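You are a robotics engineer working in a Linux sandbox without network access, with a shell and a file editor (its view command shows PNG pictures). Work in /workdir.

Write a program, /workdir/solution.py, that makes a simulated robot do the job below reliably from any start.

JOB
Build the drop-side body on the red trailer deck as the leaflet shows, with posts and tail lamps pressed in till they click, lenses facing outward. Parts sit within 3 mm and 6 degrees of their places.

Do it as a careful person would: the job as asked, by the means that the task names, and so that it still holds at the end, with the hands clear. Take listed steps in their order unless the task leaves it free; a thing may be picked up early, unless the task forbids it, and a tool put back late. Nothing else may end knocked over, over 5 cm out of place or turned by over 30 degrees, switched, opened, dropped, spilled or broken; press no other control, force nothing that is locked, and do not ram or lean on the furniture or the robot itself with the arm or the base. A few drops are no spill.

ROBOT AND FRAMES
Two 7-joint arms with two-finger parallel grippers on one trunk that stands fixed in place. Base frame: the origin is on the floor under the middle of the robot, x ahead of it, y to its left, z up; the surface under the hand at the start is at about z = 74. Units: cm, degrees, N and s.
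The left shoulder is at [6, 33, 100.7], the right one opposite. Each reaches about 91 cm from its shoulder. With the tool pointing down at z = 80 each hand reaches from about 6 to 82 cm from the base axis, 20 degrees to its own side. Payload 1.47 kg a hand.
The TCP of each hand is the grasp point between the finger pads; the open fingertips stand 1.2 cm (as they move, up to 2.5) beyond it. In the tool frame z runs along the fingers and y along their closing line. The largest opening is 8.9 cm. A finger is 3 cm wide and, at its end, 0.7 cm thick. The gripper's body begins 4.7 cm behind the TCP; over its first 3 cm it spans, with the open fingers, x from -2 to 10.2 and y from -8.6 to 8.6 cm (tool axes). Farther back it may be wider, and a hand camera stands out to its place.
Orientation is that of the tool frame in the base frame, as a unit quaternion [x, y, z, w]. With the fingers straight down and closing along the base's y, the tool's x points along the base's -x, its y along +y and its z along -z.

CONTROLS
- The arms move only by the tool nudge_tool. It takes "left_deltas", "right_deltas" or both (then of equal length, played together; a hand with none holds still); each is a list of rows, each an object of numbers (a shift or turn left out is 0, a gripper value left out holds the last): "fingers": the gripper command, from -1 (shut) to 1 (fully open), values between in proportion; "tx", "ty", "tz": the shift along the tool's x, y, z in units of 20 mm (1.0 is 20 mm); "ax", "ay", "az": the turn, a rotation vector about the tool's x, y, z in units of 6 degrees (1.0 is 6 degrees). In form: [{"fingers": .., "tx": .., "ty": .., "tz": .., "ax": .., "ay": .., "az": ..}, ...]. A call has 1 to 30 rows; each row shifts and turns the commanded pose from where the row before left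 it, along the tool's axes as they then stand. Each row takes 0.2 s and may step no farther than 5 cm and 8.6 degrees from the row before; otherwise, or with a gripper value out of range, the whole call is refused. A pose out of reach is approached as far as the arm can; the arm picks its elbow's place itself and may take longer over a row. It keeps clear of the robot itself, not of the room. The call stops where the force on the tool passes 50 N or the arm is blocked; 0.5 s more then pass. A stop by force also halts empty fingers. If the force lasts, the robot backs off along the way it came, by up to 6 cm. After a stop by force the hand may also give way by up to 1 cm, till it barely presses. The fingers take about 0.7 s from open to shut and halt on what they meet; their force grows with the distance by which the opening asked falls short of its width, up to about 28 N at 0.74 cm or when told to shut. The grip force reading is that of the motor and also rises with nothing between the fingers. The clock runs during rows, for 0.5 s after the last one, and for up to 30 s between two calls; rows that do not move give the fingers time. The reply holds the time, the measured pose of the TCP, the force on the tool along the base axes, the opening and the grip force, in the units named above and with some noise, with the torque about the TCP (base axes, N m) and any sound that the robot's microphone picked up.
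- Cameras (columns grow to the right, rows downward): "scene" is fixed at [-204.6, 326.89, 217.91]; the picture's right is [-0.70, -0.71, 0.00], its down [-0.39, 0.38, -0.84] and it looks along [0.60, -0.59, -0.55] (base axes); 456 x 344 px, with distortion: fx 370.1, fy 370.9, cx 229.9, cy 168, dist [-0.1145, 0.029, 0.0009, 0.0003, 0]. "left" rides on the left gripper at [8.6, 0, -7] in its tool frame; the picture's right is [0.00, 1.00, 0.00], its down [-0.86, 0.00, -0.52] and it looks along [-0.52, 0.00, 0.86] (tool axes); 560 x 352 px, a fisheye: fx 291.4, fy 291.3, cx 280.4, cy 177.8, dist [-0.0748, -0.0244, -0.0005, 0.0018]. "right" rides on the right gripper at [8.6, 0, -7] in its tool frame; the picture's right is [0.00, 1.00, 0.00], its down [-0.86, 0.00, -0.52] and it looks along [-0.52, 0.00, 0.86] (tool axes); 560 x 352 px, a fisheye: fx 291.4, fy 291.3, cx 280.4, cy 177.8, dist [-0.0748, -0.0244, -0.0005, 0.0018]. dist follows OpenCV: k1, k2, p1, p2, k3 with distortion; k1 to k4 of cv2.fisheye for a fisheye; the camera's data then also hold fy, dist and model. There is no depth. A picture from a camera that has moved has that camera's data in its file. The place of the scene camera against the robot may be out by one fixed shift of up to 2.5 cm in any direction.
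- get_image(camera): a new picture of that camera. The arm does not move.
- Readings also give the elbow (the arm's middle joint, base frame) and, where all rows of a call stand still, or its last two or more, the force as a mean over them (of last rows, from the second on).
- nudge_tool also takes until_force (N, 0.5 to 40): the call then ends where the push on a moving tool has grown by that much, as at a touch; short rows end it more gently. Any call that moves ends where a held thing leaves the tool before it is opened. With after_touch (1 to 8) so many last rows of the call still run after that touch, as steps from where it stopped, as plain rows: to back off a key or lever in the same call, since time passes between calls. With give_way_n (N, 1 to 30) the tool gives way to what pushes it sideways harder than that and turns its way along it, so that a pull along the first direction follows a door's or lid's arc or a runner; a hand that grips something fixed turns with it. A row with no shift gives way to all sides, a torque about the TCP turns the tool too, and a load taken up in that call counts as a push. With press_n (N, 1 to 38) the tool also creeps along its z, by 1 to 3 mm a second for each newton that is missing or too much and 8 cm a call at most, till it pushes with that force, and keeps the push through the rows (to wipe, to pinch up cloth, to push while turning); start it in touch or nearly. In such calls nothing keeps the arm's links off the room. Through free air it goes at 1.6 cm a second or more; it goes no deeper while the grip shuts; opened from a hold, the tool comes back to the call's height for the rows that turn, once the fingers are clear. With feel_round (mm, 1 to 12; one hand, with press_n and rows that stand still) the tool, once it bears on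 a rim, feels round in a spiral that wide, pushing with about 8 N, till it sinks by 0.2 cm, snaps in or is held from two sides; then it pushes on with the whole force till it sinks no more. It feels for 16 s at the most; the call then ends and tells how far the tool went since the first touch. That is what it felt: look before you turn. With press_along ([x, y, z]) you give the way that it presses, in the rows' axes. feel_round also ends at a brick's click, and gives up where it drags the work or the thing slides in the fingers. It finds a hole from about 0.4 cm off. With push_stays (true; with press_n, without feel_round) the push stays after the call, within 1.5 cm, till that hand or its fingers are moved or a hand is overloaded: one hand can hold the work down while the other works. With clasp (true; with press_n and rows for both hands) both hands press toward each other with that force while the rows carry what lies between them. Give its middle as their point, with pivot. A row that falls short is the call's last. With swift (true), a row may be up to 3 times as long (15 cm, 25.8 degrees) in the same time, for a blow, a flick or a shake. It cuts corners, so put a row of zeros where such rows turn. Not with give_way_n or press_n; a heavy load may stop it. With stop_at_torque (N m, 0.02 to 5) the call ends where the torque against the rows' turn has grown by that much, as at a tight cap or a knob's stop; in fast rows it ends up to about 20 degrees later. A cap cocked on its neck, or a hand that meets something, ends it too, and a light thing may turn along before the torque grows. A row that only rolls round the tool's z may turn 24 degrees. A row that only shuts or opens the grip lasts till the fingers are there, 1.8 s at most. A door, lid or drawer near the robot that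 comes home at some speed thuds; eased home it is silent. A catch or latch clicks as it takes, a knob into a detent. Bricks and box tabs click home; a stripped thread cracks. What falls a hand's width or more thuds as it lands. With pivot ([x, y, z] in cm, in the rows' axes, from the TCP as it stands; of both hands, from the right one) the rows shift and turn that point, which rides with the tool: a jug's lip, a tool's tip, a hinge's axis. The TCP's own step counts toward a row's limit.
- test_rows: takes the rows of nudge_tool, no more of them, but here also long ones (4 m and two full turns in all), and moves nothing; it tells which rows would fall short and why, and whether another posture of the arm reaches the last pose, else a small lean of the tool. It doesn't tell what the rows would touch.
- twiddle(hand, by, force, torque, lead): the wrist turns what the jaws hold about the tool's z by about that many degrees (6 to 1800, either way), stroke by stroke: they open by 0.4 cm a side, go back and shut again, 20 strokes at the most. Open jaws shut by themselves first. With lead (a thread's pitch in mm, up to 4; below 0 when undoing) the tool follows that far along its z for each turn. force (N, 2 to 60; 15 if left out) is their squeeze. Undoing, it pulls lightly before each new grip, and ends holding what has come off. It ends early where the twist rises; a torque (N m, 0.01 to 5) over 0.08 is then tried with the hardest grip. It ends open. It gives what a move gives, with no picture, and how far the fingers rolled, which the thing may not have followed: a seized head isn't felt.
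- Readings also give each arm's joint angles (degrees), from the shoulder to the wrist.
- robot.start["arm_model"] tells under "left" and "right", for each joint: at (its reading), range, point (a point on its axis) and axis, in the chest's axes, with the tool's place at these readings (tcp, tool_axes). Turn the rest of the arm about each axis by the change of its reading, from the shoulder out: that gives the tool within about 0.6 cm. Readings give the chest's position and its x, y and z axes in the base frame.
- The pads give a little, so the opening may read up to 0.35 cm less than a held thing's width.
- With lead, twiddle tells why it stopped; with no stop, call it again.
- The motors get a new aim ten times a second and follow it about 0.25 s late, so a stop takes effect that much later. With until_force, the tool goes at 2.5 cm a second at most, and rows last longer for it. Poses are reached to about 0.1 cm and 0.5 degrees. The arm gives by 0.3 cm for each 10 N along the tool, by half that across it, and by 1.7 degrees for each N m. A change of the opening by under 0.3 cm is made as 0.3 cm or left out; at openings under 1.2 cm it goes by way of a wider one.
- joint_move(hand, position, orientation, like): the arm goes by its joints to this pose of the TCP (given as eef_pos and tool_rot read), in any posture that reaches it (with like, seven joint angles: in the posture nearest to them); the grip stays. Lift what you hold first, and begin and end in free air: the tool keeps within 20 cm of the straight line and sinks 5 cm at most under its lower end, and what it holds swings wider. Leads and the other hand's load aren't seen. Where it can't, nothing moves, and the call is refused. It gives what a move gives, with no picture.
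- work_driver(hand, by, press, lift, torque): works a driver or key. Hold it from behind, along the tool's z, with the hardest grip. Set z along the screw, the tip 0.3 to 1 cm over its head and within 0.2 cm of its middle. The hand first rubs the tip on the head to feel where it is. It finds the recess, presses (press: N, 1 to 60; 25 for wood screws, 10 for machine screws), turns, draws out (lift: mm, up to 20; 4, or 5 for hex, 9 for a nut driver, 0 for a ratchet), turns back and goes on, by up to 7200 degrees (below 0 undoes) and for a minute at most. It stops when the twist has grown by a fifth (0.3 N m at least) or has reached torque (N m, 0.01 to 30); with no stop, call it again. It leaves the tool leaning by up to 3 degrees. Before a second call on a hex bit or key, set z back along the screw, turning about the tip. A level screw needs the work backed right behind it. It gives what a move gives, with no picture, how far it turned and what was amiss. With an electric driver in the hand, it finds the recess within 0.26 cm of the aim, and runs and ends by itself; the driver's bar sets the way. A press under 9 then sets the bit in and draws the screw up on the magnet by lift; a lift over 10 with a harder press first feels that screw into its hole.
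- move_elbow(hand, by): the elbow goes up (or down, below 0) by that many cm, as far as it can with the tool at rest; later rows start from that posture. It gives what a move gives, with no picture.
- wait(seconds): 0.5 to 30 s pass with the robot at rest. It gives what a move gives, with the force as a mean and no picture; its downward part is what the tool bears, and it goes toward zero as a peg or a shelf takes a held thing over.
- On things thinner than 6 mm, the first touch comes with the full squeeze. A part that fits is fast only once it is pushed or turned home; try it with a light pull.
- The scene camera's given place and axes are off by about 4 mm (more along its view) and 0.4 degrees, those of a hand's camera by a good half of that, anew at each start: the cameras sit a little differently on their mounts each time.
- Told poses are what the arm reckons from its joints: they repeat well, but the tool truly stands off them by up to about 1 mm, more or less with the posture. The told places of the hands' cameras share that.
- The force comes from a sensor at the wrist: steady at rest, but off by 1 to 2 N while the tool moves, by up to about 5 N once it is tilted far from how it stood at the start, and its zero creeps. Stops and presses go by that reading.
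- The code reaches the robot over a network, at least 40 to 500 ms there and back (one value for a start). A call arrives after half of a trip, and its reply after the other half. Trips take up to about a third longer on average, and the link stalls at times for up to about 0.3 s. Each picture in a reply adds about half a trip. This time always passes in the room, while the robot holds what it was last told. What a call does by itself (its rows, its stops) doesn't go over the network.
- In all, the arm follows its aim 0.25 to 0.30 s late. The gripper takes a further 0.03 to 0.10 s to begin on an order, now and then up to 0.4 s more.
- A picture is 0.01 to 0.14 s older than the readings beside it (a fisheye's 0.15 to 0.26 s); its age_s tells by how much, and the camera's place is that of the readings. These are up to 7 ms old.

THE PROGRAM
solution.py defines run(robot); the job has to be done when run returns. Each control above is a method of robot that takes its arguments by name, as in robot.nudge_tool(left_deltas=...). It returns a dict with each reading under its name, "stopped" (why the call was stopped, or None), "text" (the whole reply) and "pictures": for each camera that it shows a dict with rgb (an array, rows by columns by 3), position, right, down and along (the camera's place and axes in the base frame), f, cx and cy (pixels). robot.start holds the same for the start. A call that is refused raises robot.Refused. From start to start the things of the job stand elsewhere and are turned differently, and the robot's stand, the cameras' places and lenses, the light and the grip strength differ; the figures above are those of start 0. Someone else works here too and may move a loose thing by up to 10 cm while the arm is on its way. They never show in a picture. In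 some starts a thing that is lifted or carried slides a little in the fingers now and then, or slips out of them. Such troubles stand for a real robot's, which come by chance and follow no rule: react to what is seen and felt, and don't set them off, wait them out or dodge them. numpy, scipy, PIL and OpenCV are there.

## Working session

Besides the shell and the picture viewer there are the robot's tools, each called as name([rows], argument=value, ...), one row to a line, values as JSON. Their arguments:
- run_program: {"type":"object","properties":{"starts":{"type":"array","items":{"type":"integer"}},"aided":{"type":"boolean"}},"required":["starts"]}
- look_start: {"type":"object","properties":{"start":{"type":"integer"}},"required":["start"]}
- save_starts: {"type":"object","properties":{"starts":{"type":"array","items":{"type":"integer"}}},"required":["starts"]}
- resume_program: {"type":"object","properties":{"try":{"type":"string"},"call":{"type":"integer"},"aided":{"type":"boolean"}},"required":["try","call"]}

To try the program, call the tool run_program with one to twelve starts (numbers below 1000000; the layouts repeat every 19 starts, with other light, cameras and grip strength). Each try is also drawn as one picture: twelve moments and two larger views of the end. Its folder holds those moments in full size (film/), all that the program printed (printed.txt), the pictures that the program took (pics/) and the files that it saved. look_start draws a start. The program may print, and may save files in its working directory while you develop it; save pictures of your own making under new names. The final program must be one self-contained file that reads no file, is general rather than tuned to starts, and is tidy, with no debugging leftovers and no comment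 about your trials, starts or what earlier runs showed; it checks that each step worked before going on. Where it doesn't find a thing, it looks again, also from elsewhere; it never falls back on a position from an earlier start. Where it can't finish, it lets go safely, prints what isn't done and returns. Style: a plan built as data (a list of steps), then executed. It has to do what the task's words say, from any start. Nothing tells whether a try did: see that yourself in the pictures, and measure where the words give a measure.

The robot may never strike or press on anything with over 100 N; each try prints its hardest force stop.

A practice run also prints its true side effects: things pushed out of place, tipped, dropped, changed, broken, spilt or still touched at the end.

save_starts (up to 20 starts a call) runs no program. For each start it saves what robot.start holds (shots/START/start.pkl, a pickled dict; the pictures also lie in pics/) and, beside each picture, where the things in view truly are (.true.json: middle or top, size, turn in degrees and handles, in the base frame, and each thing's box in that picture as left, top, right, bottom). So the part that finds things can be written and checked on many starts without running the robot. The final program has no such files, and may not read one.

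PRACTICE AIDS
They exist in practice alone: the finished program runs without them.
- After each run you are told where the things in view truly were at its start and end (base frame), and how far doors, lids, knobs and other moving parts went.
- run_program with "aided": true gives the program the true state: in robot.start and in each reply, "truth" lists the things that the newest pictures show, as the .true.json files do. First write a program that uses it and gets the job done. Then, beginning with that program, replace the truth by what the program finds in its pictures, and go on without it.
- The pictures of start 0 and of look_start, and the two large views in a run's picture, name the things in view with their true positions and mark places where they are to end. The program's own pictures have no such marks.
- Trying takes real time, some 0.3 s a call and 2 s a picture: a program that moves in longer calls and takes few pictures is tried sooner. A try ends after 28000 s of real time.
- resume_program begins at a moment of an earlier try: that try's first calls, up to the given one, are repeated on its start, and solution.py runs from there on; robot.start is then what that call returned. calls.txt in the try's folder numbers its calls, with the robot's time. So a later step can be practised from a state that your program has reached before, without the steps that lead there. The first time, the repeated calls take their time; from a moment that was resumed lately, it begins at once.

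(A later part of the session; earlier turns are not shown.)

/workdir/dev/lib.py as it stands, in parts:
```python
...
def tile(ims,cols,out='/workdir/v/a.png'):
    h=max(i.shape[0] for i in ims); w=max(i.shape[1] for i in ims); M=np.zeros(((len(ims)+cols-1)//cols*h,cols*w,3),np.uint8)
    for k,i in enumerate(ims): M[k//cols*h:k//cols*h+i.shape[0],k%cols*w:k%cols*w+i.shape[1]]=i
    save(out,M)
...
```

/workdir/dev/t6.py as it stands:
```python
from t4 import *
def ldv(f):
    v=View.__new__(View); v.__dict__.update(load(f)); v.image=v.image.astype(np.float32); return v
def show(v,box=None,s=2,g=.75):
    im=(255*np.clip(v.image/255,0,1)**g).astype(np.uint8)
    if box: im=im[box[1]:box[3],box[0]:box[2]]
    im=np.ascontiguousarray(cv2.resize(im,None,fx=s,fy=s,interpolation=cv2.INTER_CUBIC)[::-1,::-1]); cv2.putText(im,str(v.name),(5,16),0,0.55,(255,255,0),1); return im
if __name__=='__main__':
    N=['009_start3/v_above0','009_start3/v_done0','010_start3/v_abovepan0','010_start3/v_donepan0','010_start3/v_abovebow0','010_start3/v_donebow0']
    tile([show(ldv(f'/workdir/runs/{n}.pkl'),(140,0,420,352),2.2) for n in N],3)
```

run_program(starts=[10,11,12,13,14,15,16,17,18])

```text
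start 10: the program ran to its end; ended at 54 s after 28 calls; force stops 0; side effects: none; picture: runs/012_start10/film.png
truly, at the start (base frame, cm): trailer deck middle [59.9, -14.8, 76.3], turned -88.0 degrees; side panel middle [62.4, 18.8, 77.1], turned -65.0 degrees; side panel middle [65.4, 20.2, 77.1], turned -65.0 degrees; side panel middle [68.4, 21.6, 77.1], turned -65.0 degrees; side panel middle [71.4, 23.0, 77.1], turned -65.0 degrees; striped tailgate middle [74.4, 24.4, 77.1], turned -65.0 degrees; headboard middle [77.4, 25.8, 78.2], turned -65.0 degrees; roof bow middle [48.7, -48.7, 79.0], turned -120.0 degrees; roof bow middle [52.2, -50.8, 79.0], turned -120.0 degrees; roof bow middle [55.6, -52.8, 79.0], turned -120.0 degrees; ridge pole middle [75.8, -19.5, 77.4], turned -87.0 degrees; model toolbox middle [44.7, 12.9, 75.5], turned 58.0 degrees; model fire extinguisher middle [74.4, 2.0, 76.1], turned -42.0 degrees; body post middle [69.2, -46.6, 78.5], turned -85.0 degrees; body post middle [74.0, -46.2, 78.5], turned -85.0 degrees; body post middle [69.6, -51.4, 78.5], turned -85.0 degrees
truly, at the end (base frame, cm): trailer deck middle [59.9, -14.8, 76.3], turned -88.0 degrees; side panel middle [62.4, 18.8, 77.1], turned -65.0 degrees; side panel middle [65.4, 20.2, 77.1], turned -65.0 degrees; side panel middle [68.4, 21.6, 77.1], turned -65.0 degrees; side panel middle [71.4, 23.0, 77.1], turned -65.0 degrees; striped tailgate middle [74.4, 24.4, 77.1], turned -65.0 degrees; headboard middle [77.4, 25.8, 78.2], turned -65.0 degrees; roof bow middle [48.7, -48.7, 79.0], turned -120.0 degrees; roof bow middle [52.2, -50.8, 79.0], turned -120.0 degrees; roof bow middle [55.6, -52.8, 79.0], turned -120.0 degrees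; ridge pole middle [75.8, -19.5, 77.4], turned -87.0 degrees; model toolbox middle [44.7, 12.9, 75.5], turned 58.0 degrees; body post middle [69.2, -46.6, 78.5], turned -85.0 degrees; body post middle [69.6, -51.4, 78.5], turned -85.0 degrees; body post middle [74.4, -51.0, 78.5], turned -85.0 degrees; body post middle [70.0, -56.2, 78.5], turned -85.0 degrees
time 40

start 11: the program ran to its end; ended at 56 s after 28 calls; force stops 0; side effects: none; picture: runs/012_start11/film.png
truly, at the start (base frame, cm): trailer deck middle [58.7, -1.0, 76.3], turned -80.0 degrees; side panel middle [70.1, 37.6, 77.1], turned -110.0 degrees; side panel middle [73.2, 36.4, 77.1], turned -110.0 degrees; side panel middle [76.3, 35.3, 77.1], turned -110.0 degrees; side panel middle [79.4, 34.1, 77.1], turned -110.0 degrees; striped tailgate middle [82.5, 33.0, 77.1], turned -110.0 degrees; headboard middle [85.6, 31.9, 78.2], turned -110.0 degrees; roof bow middle [45.9, -35.2, 79.0], turned -97.0 degrees; roof bow middle [49.9, -35.7, 79.0], turned -97.0 degrees; roof bow middle [53.8, -36.1, 79.0], turned -97.0 degrees; ridge pole middle [75.3, -4.8, 77.4], turned -88.0 degrees; model toolbox middle [55.1, 48.7, 75.5], turned 128.0 degrees; model fire extinguisher middle [33.7, 22.6, 76.1], turned -175.0 degrees; body post middle [68.3, -35.3, 78.5], turned -83.0 degrees; body post middle [73.1, -34.7, 78.5], turned -83.0 degrees; body post middle [68.9, -40.0, 78.5], turned -83.0 degrees
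truly, at the end (base frame, cm): trailer deck middle [58.7, -1.0, 76.3], turned -80.0 degrees; side panel middle [70.1, 37.6, 77.1], turned -110.0 degrees; side panel middle [73.2, 36.4, 77.1], turned -110.0 degrees; side panel middle [76.3, 35.3, 77.1], turned -110.0 degrees; side panel middle [79.4, 34.1, 77.1], turned -110.0 degrees; striped tailgate middle [82.5, 33.0, 77.1], turned -110.0 degrees; headboard middle [85.6, 31.9, 78.2], turned -110.0 degrees; roof bow middle [45.9, -35.2, 79.0], turned -97.0 degrees; roof bow middle [49.9, -35.7, 79.0], turned -97.0 degrees; roof bow middle [53.8, -36.1, 79.0], turned -97.0 degrees; ridge pole middle [75.3, -4.8, 77.4], turned -88.0 degrees; model toolbox middle [55.1, 48.7, 75.5], turned 128.0 degrees; model fire extinguisher middle [33.7, 22.6, 76.1], turned -175.0 degrees; body post middle [68.3, -35.3, 78.5], turned -83.0 degrees; body post middle [73.1, -34.7, 78.5], turned -83.0 degrees; body post middle [68.9, -40.0, 78.5], turned -83.0 degrees
time 42

start 12: the program ran to its end; ended at 47 s after 28 calls; force stops 0; side effects: none; picture: runs/012_start12/film.png
truly, at the start (base frame, cm): trailer deck middle [44.7, -7.3, 76.3], turned 32.0 degrees; side panel middle [63.9, 29.8, 77.1], turned -97.0 degrees; side panel middle [67.2, 29.4, 77.1], turned -97.0 degrees; side panel middle [70.4, 29.0, 77.1], turned -97.0 degrees; side panel middle [73.7, 28.6, 77.1], turned -97.0 degrees; striped tailgate middle [77.0, 28.2, 77.1], turned -97.0 degrees; headboard middle [80.3, 27.8, 78.2], turned -97.0 degrees; roof bow middle [49.8, -41.0, 79.0], turned -108.0 degrees; roof bow middle [53.6, -42.2, 79.0], turned -108.0 degrees; roof bow middle [57.4, -43.4, 79.0], turned -108.0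 degrees; ridge pole middle [74.8, -6.9, 77.4], turned -97.0 degrees; model toolbox middle [54.1, 44.5, 75.5], turned -169.0 degrees; model fire extinguisher middle [88.3, 27.4, 76.1], turned -99.0 degrees; body post middle [68.6, -30.9, 78.5], turned -92.0 degrees; body post middle [73.4, -31.0, 78.5], turned -92.0 degrees; body post middle [68.5, -35.7, 78.5], turned -92.0 degrees
truly, at the end (base frame, cm): trailer deck middle [44.7, -7.3, 76.3], turned 32.0 degrees; side panel middle [63.9, 29.8, 77.1], turned -97.0 degrees; side panel middle [67.2, 29.4, 77.1], turned -97.0 degrees; side panel middle [70.4, 29.0, 77.1], turned -97.0 degrees; side panel middle [73.7, 28.6, 77.1], turned -97.0 degrees; striped tailgate middle [77.0, 28.2, 77.1], turned -97.0 degrees; headboard middle [80.3, 27.8, 78.2], turned -97.0 degrees; roof bow middle [49.8, -41.0, 79.0], turned -108.0 degrees; roof bow middle [53.6, -42.2, 79.0], turned -108.0 degrees; roof bow middle [57.4, -43.4, 79.0], turned -108.0 degrees; ridge pole middle [74.8, -6.9, 77.4], turned -97.0 degrees; model toolbox middle [54.1, 44.5, 75.5], turned -169.0 degrees; model fire extinguisher middle [88.3, 27.4, 76.1], turned -99.0 degrees; body post middle [68.6, -30.9, 78.5], turned -92.0 degrees; body post middle [73.4, -31.0, 78.5], turned -92.0 degrees; body post middle [68.5, -35.7, 78.5], turned -92.0 degrees
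time 39

start 13: the program ran to its end; ended at 53 s after 28 calls; force stops 0; side effects: none; picture: runs/012_start13/film.png
truly, at the start (base frame, cm): trailer deck middle [56.9, -1.0, 76.3], turned -79.0 degrees; side panel middle [61.2, 32.8, 77.1], turned -90.0 degrees; side panel middle [64.5, 32.8, 77.1], turned -90.0 degrees; side panel middle [67.8, 32.8, 77.1], turned -90.0 degrees; side panel middle [71.1, 32.8, 77.1], turned -90.0 degrees; striped tailgate middle [74.4, 32.8, 77.1], turned -90.0 degrees; headboard middle [77.7, 32.8, 78.2], turned -90.0 degrees; roof bow middle [48.7, -39.5, 79.0], turned -59.0 degrees; roof bow middle [52.2, -37.4, 79.0], turned -59.0 degrees; roof bow middle [55.6, -35.4, 79.0], turned -59.0 degrees; ridge pole middle [75.9, 4.2, 77.4], turned -92.0 degrees; model toolbox middle [54.0, 42.9, 75.5], turned 97.0 degrees; model fire extinguisher middle [85.8, 24.9, 76.1], turned 14.0 degrees; body post middle [68.9, -30.0, 78.5], turned -106.0 degrees; body post middle [73.6, -31.4, 78.5], turned -106.0 degrees; body post middle [67.6, -34.6, 78.5], turned -106.0 degrees
truly, at the end (base frame, cm): trailer deck middle [56.9, -1.0, 76.3], turned -79.0 degrees; side panel middle [61.2, 32.8, 77.1], turned -90.0 degrees; side panel middle [64.5, 32.8, 77.1], turned -90.0 degrees; side panel middle [67.8, 32.8, 77.1], turned -90.0 degrees; side panel middle [71.1, 32.8, 77.1], turned -90.0 degrees; striped tailgate middle [74.4, 32.8, 77.1], turned -90.0 degrees; headboard middle [77.7, 32.8, 78.2], turned -90.0 degrees; roof bow middle [48.7, -39.5, 79.0], turned -59.0 degrees; roof bow middle [52.2, -37.4, 79.0], turned -59.0 degrees; roof bow middle [55.6, -35.4, 79.0], turned -59.0 degrees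; ridge pole middle [75.9, 4.2, 77.4], turned -92.0 degrees; model toolbox middle [54.0, 42.9, 75.5], turned 97.0 degrees; body post middle [68.9, -30.0, 78.5], turned -106.0 degrees; body post middle [73.6, -31.4, 78.5], turned -106.0 degrees; body post middle [67.6, -34.6, 78.5], turned -106.0 degrees; body post middle [72.2, -36.0, 78.5], turned -106.0 degrees
time 39

start 14: the program ran to its end; ended at 53 s after 28 calls; force stops 0; side effects: none; picture: runs/012_start14/film.png
truly, at the start (base frame, cm): trailer deck middle [62.0, 0.7, 76.3], turned -90.0 degrees; side panel middle [63.8, 33.9, 77.1], turned -99.0 degrees; side panel middle [67.1, 33.4, 77.1], turned -99.0 degrees; side panel middle [70.4, 32.9, 77.1], turned -99.0 degrees; side panel middle [73.6, 32.4, 77.1], turned -99.0 degrees; striped tailgate middle [76.9, 31.9, 77.1], turned -99.0 degrees; headboard middle [80.1, 31.4, 78.2], turned -99.0 degrees; roof bow middle [49.7, -32.4, 79.0], turned -91.0 degrees; roof bow middle [53.7, -32.5, 79.0], turned -91.0 degrees; roof bow middle [57.7, -32.6, 79.0], turned -91.0 degrees; ridge pole middle [77.9, -4.4, 77.4], turned -86.0 degrees; model toolbox middle [40.0, 21.7, 75.5], turned 58.0 degrees; model fire extinguisher middle [70.9, 45.6, 76.1], turned 64.0 degrees; body post middle [71.7, -27.0, 78.5], turned -115.0 degrees; body post middle [76.1, -29.0, 78.5], turned -115.0 degrees; body post middle [69.7, -31.3, 78.5], turned -115.0 degrees
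truly, at the end (base frame, cm): trailer deck middle [62.0, 0.7, 76.3], turned -90.0 degrees; side panel middle [63.8, 33.9, 77.1], turned -99.0 degrees; side panel middle [67.1, 33.4, 77.1], turned -99.0 degrees; side panel middle [70.4, 32.9, 77.1], turned -99.0 degrees; side panel middle [73.6, 32.4, 77.1], turned -99.0 degrees; striped tailgate middle [76.9, 31.9, 77.1], turned -99.0 degrees; headboard middle [80.1, 31.4, 78.2], turned -99.0 degrees; roof bow middle [49.7, -32.4, 79.0], turned -91.0 degrees; roof bow middle [53.7, -32.5, 79.0], turned -91.0 degrees; roof bow middle [57.7, -32.6, 79.0], turned -91.0 degrees; ridge pole middle [77.9, -4.4, 77.4], turned -86.0 degrees; model toolbox middle [40.0, 21.7, 75.5], turned 58.0 degrees; model fire extinguisher middle [70.9, 45.6, 76.1], turned 64.0 degrees; body post middle [71.7, -27.0, 78.5], turned -115.0 degrees; body post middle [76.1, -29.0, 78.5], turned -115.0 degrees; body post middle [69.7, -31.3, 78.5], turned -115.0 degrees
time 42

start 15: the program ran to its end; ended at 57 s after 28 calls; force stops 0; side effects: none; picture: runs/012_start15/film.png
truly, at the start (base frame, cm): trailer deck middle [48.5, -2.6, 76.3], turned 26.0 degrees; side panel middle [62.4, 29.7, 77.1], turned -107.0 degrees; side panel middle [65.6, 28.8, 77.1], turned -107.0 degrees; side panel middle [68.7, 27.9, 77.1], turned -107.0 degrees; side panel middle [71.9, 26.9, 77.1], turned -107.0 degrees; striped tailgate middle [75.0, 26.0, 77.1], turned -107.0 degrees; headboard middle [78.2, 25.0, 78.2], turned -107.0 degrees; roof bow middle [50.5, -38.7, 79.0], turned -57.0 degrees; roof bow middle [53.9, -36.6, 79.0], turned -57.0 degrees; roof bow middle [57.2, -34.4, 79.0], turned -57.0 degrees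; ridge pole middle [75.8, -12.9, 77.4], turned -90.0 degrees; model toolbox middle [44.1, 26.8, 75.5], turned -85.0 degrees; model fire extinguisher middle [49.0, 22.9, 76.1], turned 91.0 degrees; body post middle [73.1, -37.8, 78.5], turned -92.0 degrees; body post middle [77.9, -37.9, 78.5], turned -92.0 degrees; body post middle [72.9, -42.6, 78.5], turned -92.0 degrees
truly, at the end (base frame, cm): trailer deck middle [48.5, -2.6, 76.3], turned 26.0 degrees; side panel middle [62.4, 29.7, 77.1], turned -107.0 degrees; side panel middle [65.6, 28.8, 77.1], turned -107.0 degrees; side panel middle [68.7, 27.9, 77.1], turned -107.0 degrees; side panel middle [71.9, 26.9, 77.1], turned -107.0 degrees; striped tailgate middle [75.0, 26.0, 77.1], turned -107.0 degrees; headboard middle [78.2, 25.0, 78.2], turned -107.0 degrees; roof bow middle [50.5, -38.7, 79.0], turned -57.0 degrees; roof bow middle [53.9, -36.6, 79.0], turned -57.0 degrees; roof bow middle [57.2, -34.4, 79.0], turned -57.0 degrees; ridge pole middle [75.8, -12.9, 77.4], turned -90.0 degrees; model toolbox middle [44.1, 26.8, 75.5], turned -85.0 degrees; model fire extinguisher middle [49.0, 22.9, 76.1], turned 91.0 degrees; body post middle [72.9, -42.6, 78.5], turned -92.0 degrees; body post middle [72.8, -47.4, 78.5], turned -92.0 degrees; tail lamp middle [41.5, 38.6, 74.6], turned -91.0 degrees
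time 42

start 16: the program ran to its end; ended at 61 s after 28 calls; force stops 0; side effects: none; picture: runs/012_start16/film.png
truly, at the start (base frame, cm): trailer deck middle [47.7, -7.0, 76.3], turned 43.0 degrees; side panel middle [61.3, 28.0, 77.1], turned -93.0 degrees; side panel middle [64.6, 27.8, 77.1], turned -93.0 degrees; side panel middle [67.9, 27.7, 77.1], turned -93.0 degrees; side panel middle [71.2, 27.5, 77.1], turned -93.0 degrees; striped tailgate middle [74.5, 27.3, 77.1], turned -93.0 degrees; headboard middle [77.8, 27.1, 78.2], turned -93.0 degrees; roof bow middle [46.1, -41.0, 79.0], turned -106.0 degrees; roof bow middle [50.0, -42.1, 79.0], turned -106.0 degrees; roof bow middle [53.8, -43.1, 79.0], turned -106.0 degrees; ridge pole middle [75.9, -11.7, 77.4], turned -93.0 degrees; model toolbox middle [52.2, 43.8, 75.5], turned 90.0 degrees; model fire extinguisher middle [74.1, 41.4, 76.1], turned -172.0 degrees; body post middle [66.8, -42.2, 78.5], turned -88.0 degrees; body post middle [67.0, -47.0, 78.5], turned -88.0 degrees; body post middle [71.8, -46.8, 78.5], turned -88.0 degrees
truly, at the end (base frame, cm): trailer deck middle [47.7, -7.0, 76.3], turned 43.0 degrees; side panel middle [61.3, 28.0, 77.1], turned -93.0 degrees; side panel middle [64.6, 27.8, 77.1], turned -93.0 degrees; side panel middle [67.9, 27.7, 77.1], turned -93.0 degrees; side panel middle [71.2, 27.5, 77.1], turned -93.0 degrees; striped tailgate middle [74.5, 27.3, 77.1], turned -93.0 degrees; headboard middle [77.8, 27.1, 78.2], turned -93.0 degrees; roof bow middle [46.1, -41.0, 79.0], turned -106.0 degrees; roof bow middle [50.0, -42.1, 79.0], turned -106.0 degrees; roof bow middle [53.8, -43.1, 79.0], turned -106.0 degrees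; ridge pole middle [75.9, -11.7, 77.4], turned -93.0 degrees; model toolbox middle [52.2, 43.8, 75.5], turned 90.0 degrees; model fire extinguisher middle [74.1, 41.4, 76.1], turned -172.0 degrees; body post middle [66.7, -37.4, 78.5], turned -88.0 degrees; body post middle [66.8, -42.2, 78.5], turned -88.0 degrees; body post middle [67.0, -47.0, 78.5], turned -88.0 degrees
time 43

start 17: the program ran to its end; ended at 50 s after 28 calls; force stops 0; side effects: none; picture: runs/012_start17/film.png
truly, at the start (base frame, cm): trailer deck middle [45.5, -23.6, 76.3], turned 177.0 degrees; side panel middle [63.3, 19.4, 77.1], turned -83.0 degrees; side panel middle [66.6, 19.8, 77.1], turned -83.0 degrees; side panel middle [69.9, 20.2, 77.1], turned -83.0 degrees; side panel middle [73.2, 20.6, 77.1], turned -83.0 degrees; striped tailgate middle [76.4, 21.0, 77.1], turned -83.0 degrees; headboard middle [79.7, 21.4, 78.2], turned -83.0 degrees; roof bow middle [52.7, -49.9, 79.0], turned -74.0 degrees; roof bow middle [56.5, -48.8, 79.0], turned -74.0 degrees; roof bow middle [60.3, -47.7, 79.0], turned -74.0 degrees; ridge pole middle [71.7, -16.8, 77.4], turned -94.0 degrees; model toolbox middle [38.3, -9.6, 75.5], turned 89.0 degrees; model fire extinguisher middle [40.1, 8.8, 76.1], turned -86.0 degrees; body post middle [71.7, -41.6, 78.5], turned -75.0 degrees; body post middle [76.3, -40.3, 78.5], turned -75.0 degrees; body post middle [72.9, -46.2, 78.5], turned -75.0 degrees
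truly, at the end (base frame, cm): trailer deck middle [45.5, -23.6, 76.3], turned 177.0 degrees; side panel middle [63.3, 19.4, 77.1], turned -83.0 degrees; side panel middle [66.6, 19.8, 77.1], turned -83.0 degrees; side panel middle [69.9, 20.2, 77.1], turned -83.0 degrees; side panel middle [73.2, 20.6, 77.1], turned -83.0 degrees; striped tailgate middle [76.4, 21.0, 77.1], turned -83.0 degrees; headboard middle [79.7, 21.4, 78.2], turned -83.0 degrees; roof bow middle [52.7, -49.9, 79.0], turned -74.0 degrees; roof bow middle [56.5, -48.8, 79.0], turned -74.0 degrees; roof bow middle [60.3, -47.7, 79.0], turned -74.0 degrees; ridge pole middle [71.7, -16.8, 77.4], turned -94.0 degrees; model toolbox middle [38.3, -9.6, 75.5], turned 89.0 degrees; model fire extinguisher middle [40.1, 8.8, 76.1], turned -86.0 degrees; body post middle [71.7, -41.6, 78.5], turned -75.0 degrees; body post middle [76.3, -40.3, 78.5], turned -75.0 degrees; body post middle [72.9, -46.2, 78.5], turned -75.0 degrees
time 39

start 18: the program ran to its end; ended at 53 s after 28 calls; force stops 0; side effects: none; picture: runs/012_start18/film.png
truly, at the start (base frame, cm): trailer deck middle [54.0, -14.5, 76.3], turned -15.0 degrees; side panel middle [66.8, 26.0, 77.1], turned -87.0 degrees; side panel middle [70.0, 26.2, 77.1], turned -87.0 degrees; side panel middle [73.3, 26.4, 77.1], turned -87.0 degrees; side panel middle [76.6, 26.6, 77.1], turned -87.0 degrees; striped tailgate middle [79.9, 26.8, 77.1], turned -87.0 degrees; headboard middle [83.2, 27.0, 78.2], turned -87.0 degrees; roof bow middle [52.4, -40.4, 79.0], turned -97.0 degrees; roof bow middle [56.4, -40.9, 79.0], turned -97.0 degrees; roof bow middle [60.3, -41.4, 79.0], turned -97.0 degrees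; ridge pole middle [81.6, -12.4, 77.4], turned -88.0 degrees; model toolbox middle [39.6, 31.8, 75.5], turned 179.0 degrees; model fire extinguisher middle [55.7, 36.9, 76.1], turned -148.0 degrees; body post middle [73.3, -39.6, 78.5], turned -101.0 degrees; body post middle [78.0, -40.5, 78.5], turned -101.0 degrees; body post middle [72.4, -44.4, 78.5], turned -101.0 degrees
truly, at the end (base frame, cm): trailer deck middle [54.0, -14.5, 76.3], turned -15.0 degrees; side panel middle [66.8, 26.0, 77.1], turned -87.0 degrees; side panel middle [70.0, 26.2, 77.1], turned -87.0 degrees; side panel middle [73.3, 26.4, 77.1], turned -87.0 degrees; side panel middle [76.6, 26.6, 77.1], turned -87.0 degrees; striped tailgate middle [79.9, 26.8, 77.1], turned -87.0 degrees; headboard middle [83.2, 27.0, 78.2], turned -87.0 degrees; roof bow middle [52.4, -40.4, 79.0], turned -97.0 degrees; roof bow middle [56.4, -40.9, 79.0], turned -97.0 degrees; roof bow middle [60.3, -41.4, 79.0], turned -97.0 degrees; ridge pole middle [81.6, -12.4, 77.4], turned -88.0 degrees; model toolbox middle [39.6, 31.8, 75.5], turned 179.0 degrees; model fire extinguisher middle [55.7, 36.9, 76.1], turned -148.0 degrees; body post middle [78.0, -40.5, 78.5], turned -101.0 degrees; tail lamp middle [48.3, 43.2, 74.6], turned 88.0 degrees; tail lamp middle [53.7, 45.5, 74.6], turned -168.0 degrees
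time 38
```

```bash
cd /workdir; cat > dev/t8.py <<'EOF'
from t6 import *
def views_of(s):
    d=glob.glob(f'/workdir/runs/01[12]_start{s}')[0]
    return [ldv(f) for f in sorted(glob.glob(d+'/v_*.pkl'))]
if __name__=='__main__':
    ims=[]
    for s in (8,4,11):
        vs={v.name:v for v in views_of(s)}
        ims+=[show(vs[n],None,1.15,.85) for n in('svleft1','svleft0','svright1')]
    vs={v.name:v for v in views_of(8)}
    ims+=[show(vs[n],None,1.15,.85) for n in('calleft0','calright1','calright3')]
    tile(ims,3)
EOF
cd dev; python t8.py
```

```text
(no output)
```

```bash
cd /workdir && ls && ls src dev runs && wc -l src/*.py && cat build.sh && cat src/10_geometry.py src/20_shapes.py
```

```text
__pycache__
build.sh
dev
mont.py
pics
runs
shots
solution.py
src
start0
v
dev:
base0.py
cal3.pkl
ex1.py
ex2.py
ex3.py
ex4.py
kin0.py
lib.py
reach.py
t1.py
t2.py
t3.py
t4.py
t5.py
t6.py
t7.py
t8.py
und.py
x1.py
x2.py
x3.py
xb.py

runs:
002_start3
003_start3
004_start3
005_start3
006_start3
007_start3
008_start3
009_start3
010_start3
011_start0
011_start1
011_start2
011_start3
011_start4
011_start5
011_start6
011_start7
011_start8
011_start9
012_start10
012_start11
012_start12
012_start13
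012_start14
012_start15
012_start16
012_start17
012_start18

src:
10_geometry.py
20_shapes.py
30_vision.py
35_search.py
37_calibration.py
40_arms.py
  222 src/10_geometry.py
  116 src/20_shapes.py
  236 src/30_vision.py
  125 src/35_search.py
   33 src/37_calibration.py
  143 src/40_arms.py
  875 total
#!/bin/bash
# build.sh [extra dev files...]
cd /workdir; cat src/*.py "$@" > solution.py; python -m py_compile solution.py && wc -l solution.py
"""Builds the drop-side body on the trailer deck, step by step as the leaflet shows.

Lengths are in cm, angles in degrees, forces in N.  A pose is a 4 x 4 matrix.
"""
import itertools
from dataclasses import dataclass, field
from functools import cached_property, lru_cache

import cv2
import numpy as np
from scipy.spatial.transform import Rotation

HANDS = ("left", "right")
TABLE_Z = 74.0
UP = np.array([0.0, 0.0, 1.0])


# ---------------------------------------------------------------- poses

def pose(position=(0, 0, 0), rotation=None):
    T = np.eye(4)
    T[:3, 3] = position
    if rotation is not None:
        T[:3, :3] = rotation
    return T


def shift(x=0.0, y=0.0, z=0.0):
    return pose((x, y, z))


def rotation_of(vector):
    """The rotation matrix of a rotation vector in degrees."""
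    return cv2.Rodrigues(np.radians(np.asarray(vector, float)))[0]


def vector_of(rotation):
    """The rotation vector, in degrees, of a rotation matrix or a pose."""
    return Rotation.from_matrix(rotation[:3, :3]).as_rotvec(degrees=True)


def turn(x=0.0, y=0.0, z=0.0):
    return pose(rotation=rotation_of((x, y, z)))


def twist(six):
    return pose(six[:3], rotation_of(six[3:]))


def six_of(T):
    return np.r_[T[:3, 3], vector_of(T)]


def inverse(T):
    return pose(-T[:3, :3].T @ T[:3, 3], T[:3, :3].T)


def carry(T, points):
    return np.asarray(points, float) @ T[:3, :3].T + T[:3, 3]


def moved(T, by):
    """The pose T shifted along the base axes."""
    return pose(by) @ T


def unit(v):
    return v / (np.linalg.norm(v, axis=-1, keepdims=True) + 1e-12)


def distance(A, B):
    return float(np.linalg.norm(A[:3, 3] - B[:3, 3]))


def angle_between(A, B):
    cosine = (np.trace(A[:3, :3].T @ B[:3, :3]) - 1) / 2
    return float(np.degrees(np.arccos(np.clip(cosine, -1, 1))))


def heading(T):
    return float(np.degrees(np.arctan2(T[1, 0], T[0, 0])))


def between(A, B, share):
    """The pose a share of the way from A to B."""
    rotation = A[:3, :3] @ rotation_of(share * vector_of(A[:3, :3].T @ B[:3, :3]))
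    return pose(A[:3, 3] + share * (B[:3, 3] - A[:3, 3]), rotation)


# ---------------------------------------------------------------- solids

(WOOD, BROWN, RED, AMBER, YELLOW, GREEN, BLUE, GREY, WHITE, BLACK, HOLE, STEEL, ANY) = range(13)


def block(colour, x, y, z, frame=None):
    """A box between the given bounds; a single number stands for minus and plus that much."""
    bounds = np.array([(-b, b) if np.isscalar(b) else b for b in (x, y, z)], float)
    centre = pose(bounds.mean(axis=1))
    return (centre if frame is None else frame @ centre), np.ptp(bounds, axis=1) / 2, colour, False


def rod(colour, radius, z, frame=None):
    """A cylinder along the z axis of its frame."""
    return block(colour, radius, radius, z, frame)[:3] + (True,)


class Solids:
    """A set of boxes and cylinders, each with a frame, half sizes and a colour."""

    def __init__(self, frames, halves, colours, rounds):
        self.frames, self.halves, self.colours, self.rounds = frames, halves, colours, rounds

    @classmethod
    def of(cls, pieces):
        return cls(*(np.array(column) for column in zip(*pieces)))

    @classmethod
    def join(cls, sets):
        columns = ("frames", "halves", "colours", "rounds")
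        return cls(*(np.concatenate([getattr(s, c) for s in sets]) for c in columns))

    def at(self, T):
        return Solids(T @ self.frames, self.halves, self.colours, self.rounds)

    def subset(self, which):
        return Solids(self.frames[which], self.halves[which], self.colours[which], self.rounds[which])

    def gaps(self, points):
        """The signed distance of each point from each solid."""
        local = np.abs((points[None] - self.frames[:, None, :3, 3]) @ self.frames[:, :3, :3])
        if self.rounds.any():
            local[self.rounds, :, 0] = np.hypot(local[self.rounds, :, 0], local[self.rounds, :, 1])
            local[self.rounds, :, 1] = -1e3
        over = local - self.halves[:, None]
        outside = np.maximum(over, 0)
        return np.sqrt(np.einsum("ijk,ijk->ij", outside, outside)) + np.minimum(over.max(axis=2), 0)

    def cast(self, origin, rays):
        """For each unit ray from the origin: the range, colour and normal of what it meets first."""
        offset = self.frames[:, :3, 3] - origin
        radius = np.linalg.norm(self.halves, axis=1)
        along = rays @ offset.T
        ray, solid = np.nonzero(((offset ** 2).sum(axis=1) - along ** 2 < radius ** 2) & (along > -radius))
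        axes, half, is_round = self.frames[solid, :3, :3], self.halves[solid], self.rounds[solid]
        start = -np.einsum("nij,ni->nj", axes, offset[solid])
        way = np.einsum("nij,ni->nj", axes, rays[ray])
        way[np.abs(way) < 1e-9] = 1e-9
        enter, leave = (-np.sign(way) * half - start) / way, (np.sign(way) * half - start) / way
        s, w = start[is_round, :2], way[is_round, :2]
        a, b = (w * w).sum(axis=1), (s * w).sum(axis=1)
        root = b * b - a * ((s * s).sum(axis=1) - half[is_round, 0] ** 2)
        spread = np.where(root > 0, np.sqrt(np.abs(root)), -1.0)
        enter[is_round, :2], leave[is_round, :2] = ((-b - spread) / a)[:, None], ((-b + spread) / a)[:, None]
        near = enter.max(axis=1)
        hits = np.nonzero((near < leave.min(axis=1)) & (near > 0))[0]
        hits = hits[np.argsort(-near[hits])]
        face = enter[hits].argmax(axis=1)
        normal = -np.sign(way[hits]) * np.eye(3)[face]
        curved = is_round[hits] & (face < 2)
        normal[curved] = unit((start[hits] + near[hits, None] * way[hits])[curved] * (1, 1, 0))
        ranges, colours, normals = np.full(len(rays), 1e4), np.full(len(rays), ANY), np.zeros((len(rays), 3))
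        ranges[ray[hits]] = near[hits]
        colours[ray[hits]] = self.colours[solid[hits]]
        normals[ray[hits]] = np.einsum("nij,nj->ni", axes[hits], normal)
        return ranges, colours, normals


def spaced(half, step):
    """The middles of equal pieces, about a step long, of the span from -half to half."""
    count = max(1, int(round(2 * half / step)))
    return (np.arange(count) + 0.5) * 2 * half / count - half


class Shape:
    """The model of one thing: its solids, and points sampled along their edges and over their faces."""

    def __init__(self, pieces, step=0.15):
        self.pieces, self.solids, self.step = pieces, Solids.of(pieces), step
        edges, faces = [], []
        for frame, half, colour, is_round in pieces:
            sampler = self._sample_rod if is_round else self._sample_box
            edge, face = sampler(half)
            edges.append(np.c_[carry(frame, edge[:, :3]), edge[:, 3:6] @ frame[:3, :3].T, edge[:, 6]])
            faces.append(np.c_[carry(frame, face[:, :3]), face[:, 3:6] @ frame[:3, :3].T, face[:, 6],
                               np.full(len(face), colour)])
        edges, faces = np.vstack(edges), np.vstack(faces)
        edges = edges[(self.solids.gaps(edges[:, :3]).min(axis=0) > -0.01) | (edges[:, 6] > 0)]
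        faces = faces[self.solids.gaps(faces[:, :3] + 0.004 * faces[:, 3:6]).min(axis=0) > 0]
        self.edge_points, self.edge_ways, self.edge_radii = edges[:, :3], edges[:, 3:6], edges[:, 6]
        self.face_points, self.face_normals = faces[:, :3], faces[:, 3:6]
        self.face_areas, self.face_colours = faces[:, 6], faces[:, 7].astype(int)
        self.hull = edges[edges[:, 6] == 0, :3]
        self.low, self.high = self.hull.min(axis=0), self.hull.max(axis=0)

    def _sample_box(self, half):
        edges, faces = [], []
        for a, b, c in ((0, 1, 2), (1, 2, 0), (2, 0, 1)):
            for along, sb, sc in itertools.product(spaced(half[a], self.step), (-1, 1), (-1, 1)):
                row = np.zeros(7)
                row[[a, b, c, 3 + a]] = along, sb * half[b], sc * half[c], 1
                edges.append(row)
            us, vs = spaced(half[b], 2.5 * self.step), spaced(half[c], 2.5 * self.step)
            area = 4 * half[b] * half[c] / (len(us) * len(vs))
            for side, u, v in itertools.product((-1, 1), us, vs):
                row = np.zeros(7)
                row[[a, b, c, 3 + a, 6]] = side * half[a], u, v, side, area
                faces.append(row)
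        return np.array(edges), np.array(faces)

    def _sample_rod(self, half):
        radius, length = half[0], half[2]
        edges = [(0, 0, z, 0, 0, 1, radius) for z in spaced(length, self.step)]
        angles = spaced(np.pi, min(self.step / radius, 0.6))
        edges += [(radius * np.cos(a), radius * np.sin(a), z, -np.sin(a), np.cos(a), 0, 0)
                  for a in angles for z in (-length, length)]
        heights, around = spaced(length, 2.5 * self.step), spaced(np.pi, 0.8)
        area = 4 * np.pi * radius * length / (len(heights) * len(around))
        faces = [(radius * np.cos(a), radius * np.sin(a), z, np.cos(a), np.sin(a), 0, area)
                 for a in around for z in heights]
        faces += [(0.6 * radius * np.cos(a), 0.6 * radius * np.sin(a), side * length, 0, 0, side,
                   np.pi * radius ** 2 / len(around)) for a in around for side in (-1, 1)]
        return np.array(edges, float), np.array(faces, float)


# ---------------------------------------------------------------- the kit

# The deck's frame lies in the middle of its top, with x toward the tail lamps.  Every part's frame
# lies where the part bears when it is fitted, with z up.
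DECK_HEIGHT = 4.6
POST_HEIGHT = 5.2
POST_HOLES = [(x, y) for x in (-16, 0, 16) for y in (-8, 8)]
LAMP_SLOTS = [(20.0, -5.5), (20.0, 5.5)]
ALONG_X = turn(y=90)


def deck_shape():
    pieces = [block(RED, 17.05, 9.1, (-1.75, 0)), block(WOOD, 15.17, 7.2, (0, 0.012)),
              block(GREY, (-22.18, -17.05), 7.0, (-1.75, 0)), block(GREY, (17.05, 21.18), 8.5, (-1.75, 0)),
              block(ANY, 16.0, 6.0, (-DECK_HEIGHT, -1.75))]
    pieces += [block(HOLE, 0.49, 0.49, (0, 0.012), shift(x, y)) for x, y in POST_HOLES]
    pieces += [block(HOLE, 0.26, 0.52, (0, 0.012), shift(x, y)) for x, y in LAMP_SLOTS]
    return Shape(pieces, 0.2)


def post_shape():
    ribs = [block(RED, 0.27, 0.27, (0, POST_HEIGHT), shift(x, y)) for x in (-0.53, 0.53) for y in (-0.53, 0.53)]
    return Shape(ribs + [block(RED, 0.38, 0.38, (0, POST_HEIGHT)), block(RED, 0.42, 0.42, (-1.1, 0)),
                         block(RED, 0.33, 0.33, (-1.3, -1.1)),
                         rod(STEEL, 0.25, (POST_HEIGHT, 6.2))], 0.12)


def panel_shape(colour, crest=False, stripes=False):
    pieces = [block(colour, 6.9, 0.3, (0, 4.6)), block(colour, 7.55, 0.2, (0, 4.6))]
    if crest:
        pieces.append(block(colour, 5.4, 0.3, (4.6, 6.8)))
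        pieces += [block(colour, (-0.7, 0), 0.3, 1.3, shift(side * 6.15, 0, 5.7) @ turn(z=90 - side * 90)
                         @ turn(y=-34.3)) for side in (-1, 1)]
    if stripes:
        pieces.append(block(ANY, 6.4, 0.31, (0.5, 4.1)))
    return Shape(pieces, 0.2)


def bow_shape():
    outline = [(0, 6.65), (3.0, 6.5), (5.8, 6.1), (7.0, 5.6), (7.75, 4.7), (8.0, 3.6), (8.0, 1.3)]
    pieces = []
    for side in (np.eye(4), turn(z=180)):
        for (x0, z0), (x1, z1) in zip(outline, outline[1:]):
            slope = np.degrees(np.arctan2(z0 - z1, x1 - x0))
            pieces.append(block(STEEL, (-0.05, np.hypot(x1 - x0, z1 - z0) + 0.05), 0.5, 0.27,
                                side @ shift(x0, 0, z0) @ turn(y=slope)))
        pieces.append(rod(STEEL, 0.7, (0, 1.3), side @ shift(8.0)))
        pieces.append(block(STEEL, (0.5, 0.75), 0.5, (6.85, 8.0), side))
    return Shape(pieces, 0.15)


def pole_shape():
    return Shape([rod(STEEL, 0.45, 17.3, ALONG_X), rod(BLACK, 0.6, (17.3, 17.8), ALONG_X),
                  rod(BLACK, 0.6, (-17.8, -17.3), ALONG_X)], 0.2)


def lamp_shape():
    lenses = [block(colour, (0.55, 0.75), 0.49, (0.13, 1.67), shift(0, y))
              for colour, y in ((RED, -1.07), (AMBER, 0), (RED, 1.07))]
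    return Shape(lenses + [block(BLACK, 0.55, 1.7, (0, 1.8)), block(BLACK, 0.22, 0.45, (-0.9, 0))], 0.1)


def toolbox_shape():
    return Shape([block(GREEN, 1.35, 2.78, (0, 2.45)), block(GREEN, 1.38, 2.83, (2.45, 3.1))], 0.15)


def extinguisher_shape():
    return Shape([rod(RED, 0.7, (0, 1.2)), rod(WHITE, 0.7, (1.2, 2.2)), rod(RED, 0.7, (2.2, 3.4)),
                  rod(BLACK, 0.28, (3.4, 4.3))], 0.1)


def comb_shape():
    teeth = [block(BROWN, 0.8, 0.25, (0.8, 2.2), shift(x, 3.3 * slot + y))
             for x in (-6.0, 6.0) for slot in np.arange(6) - 2.5 for y in (-0.62, 0.62)]
    return Shape([block(BROWN, 7.0, 9.9, (0, 0.8))] + teeth, 0.25)


def pole_rest_shape():
    return Shape([block(BROWN, 11.0, 2.0, (0, 0.6))]
                 + [block(BROWN, 0.6, 1.2, (0.6, 3.0), shift(x)) for x in (-10, 10)], 0.25)


def post_block_shape():
    return Shape([block(BROWN, 7.2, 4.5, (0, 2.0))], 0.25)


def bow_rack_shape():
    return Shape([block(BROWN, 9.5, 6.0, (0, 1.0))], 0.25)


def lamp_block_shape():
    return Shape([block(BROWN, 2.0, 4.5, (0, 1.6))], 0.2)


WIDE_OPEN = 8.9
DOWN = turn(y=180)


def fingertip(opening):
    """How far the fingertips stand beyond the TCP."""
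    return float(np.interp(opening, (2.7, 4.3, 5.8, 7.4, WIDE_OPEN), (2.5, 2.35, 2.1, 1.7, 1.2)))


def gripper_pieces(opening):
    """The fingers (the first four pieces), then their links, the body, the camera and the wrist."""
    tip, inner, sides = fingertip(opening), opening / 2, (np.eye(4), turn(z=180))
    return ([block(BLACK, 1.5, (inner, inner + 0.7), (tip - 1.6, tip), side) for side in sides]
            + [block(BLACK, 1.5, (inner, inner + 1.3), (tip - 4.4, tip - 1.6), side) for side in sides]
            + [block(BLACK, 1.6, (inner + 0.3, inner + 2.8), (tip - 6.4, tip - 4.4), side) for side in sides]
            + [block(BLACK, 2.0, inner + 4.3, (-9.0, tip - 6.4)),
               block(ANY, 3.6, 5.4, (-17.0, -7.0)),
               block(ANY, (-5.9, -3.0), 1.8, (-12.0, -7.8)),
               block(ANY, (3.0, 10.9), 2.4, (-10.6, -6.3)),
               rod(ANY, 4.8, (-30.0, -17.0))])
```

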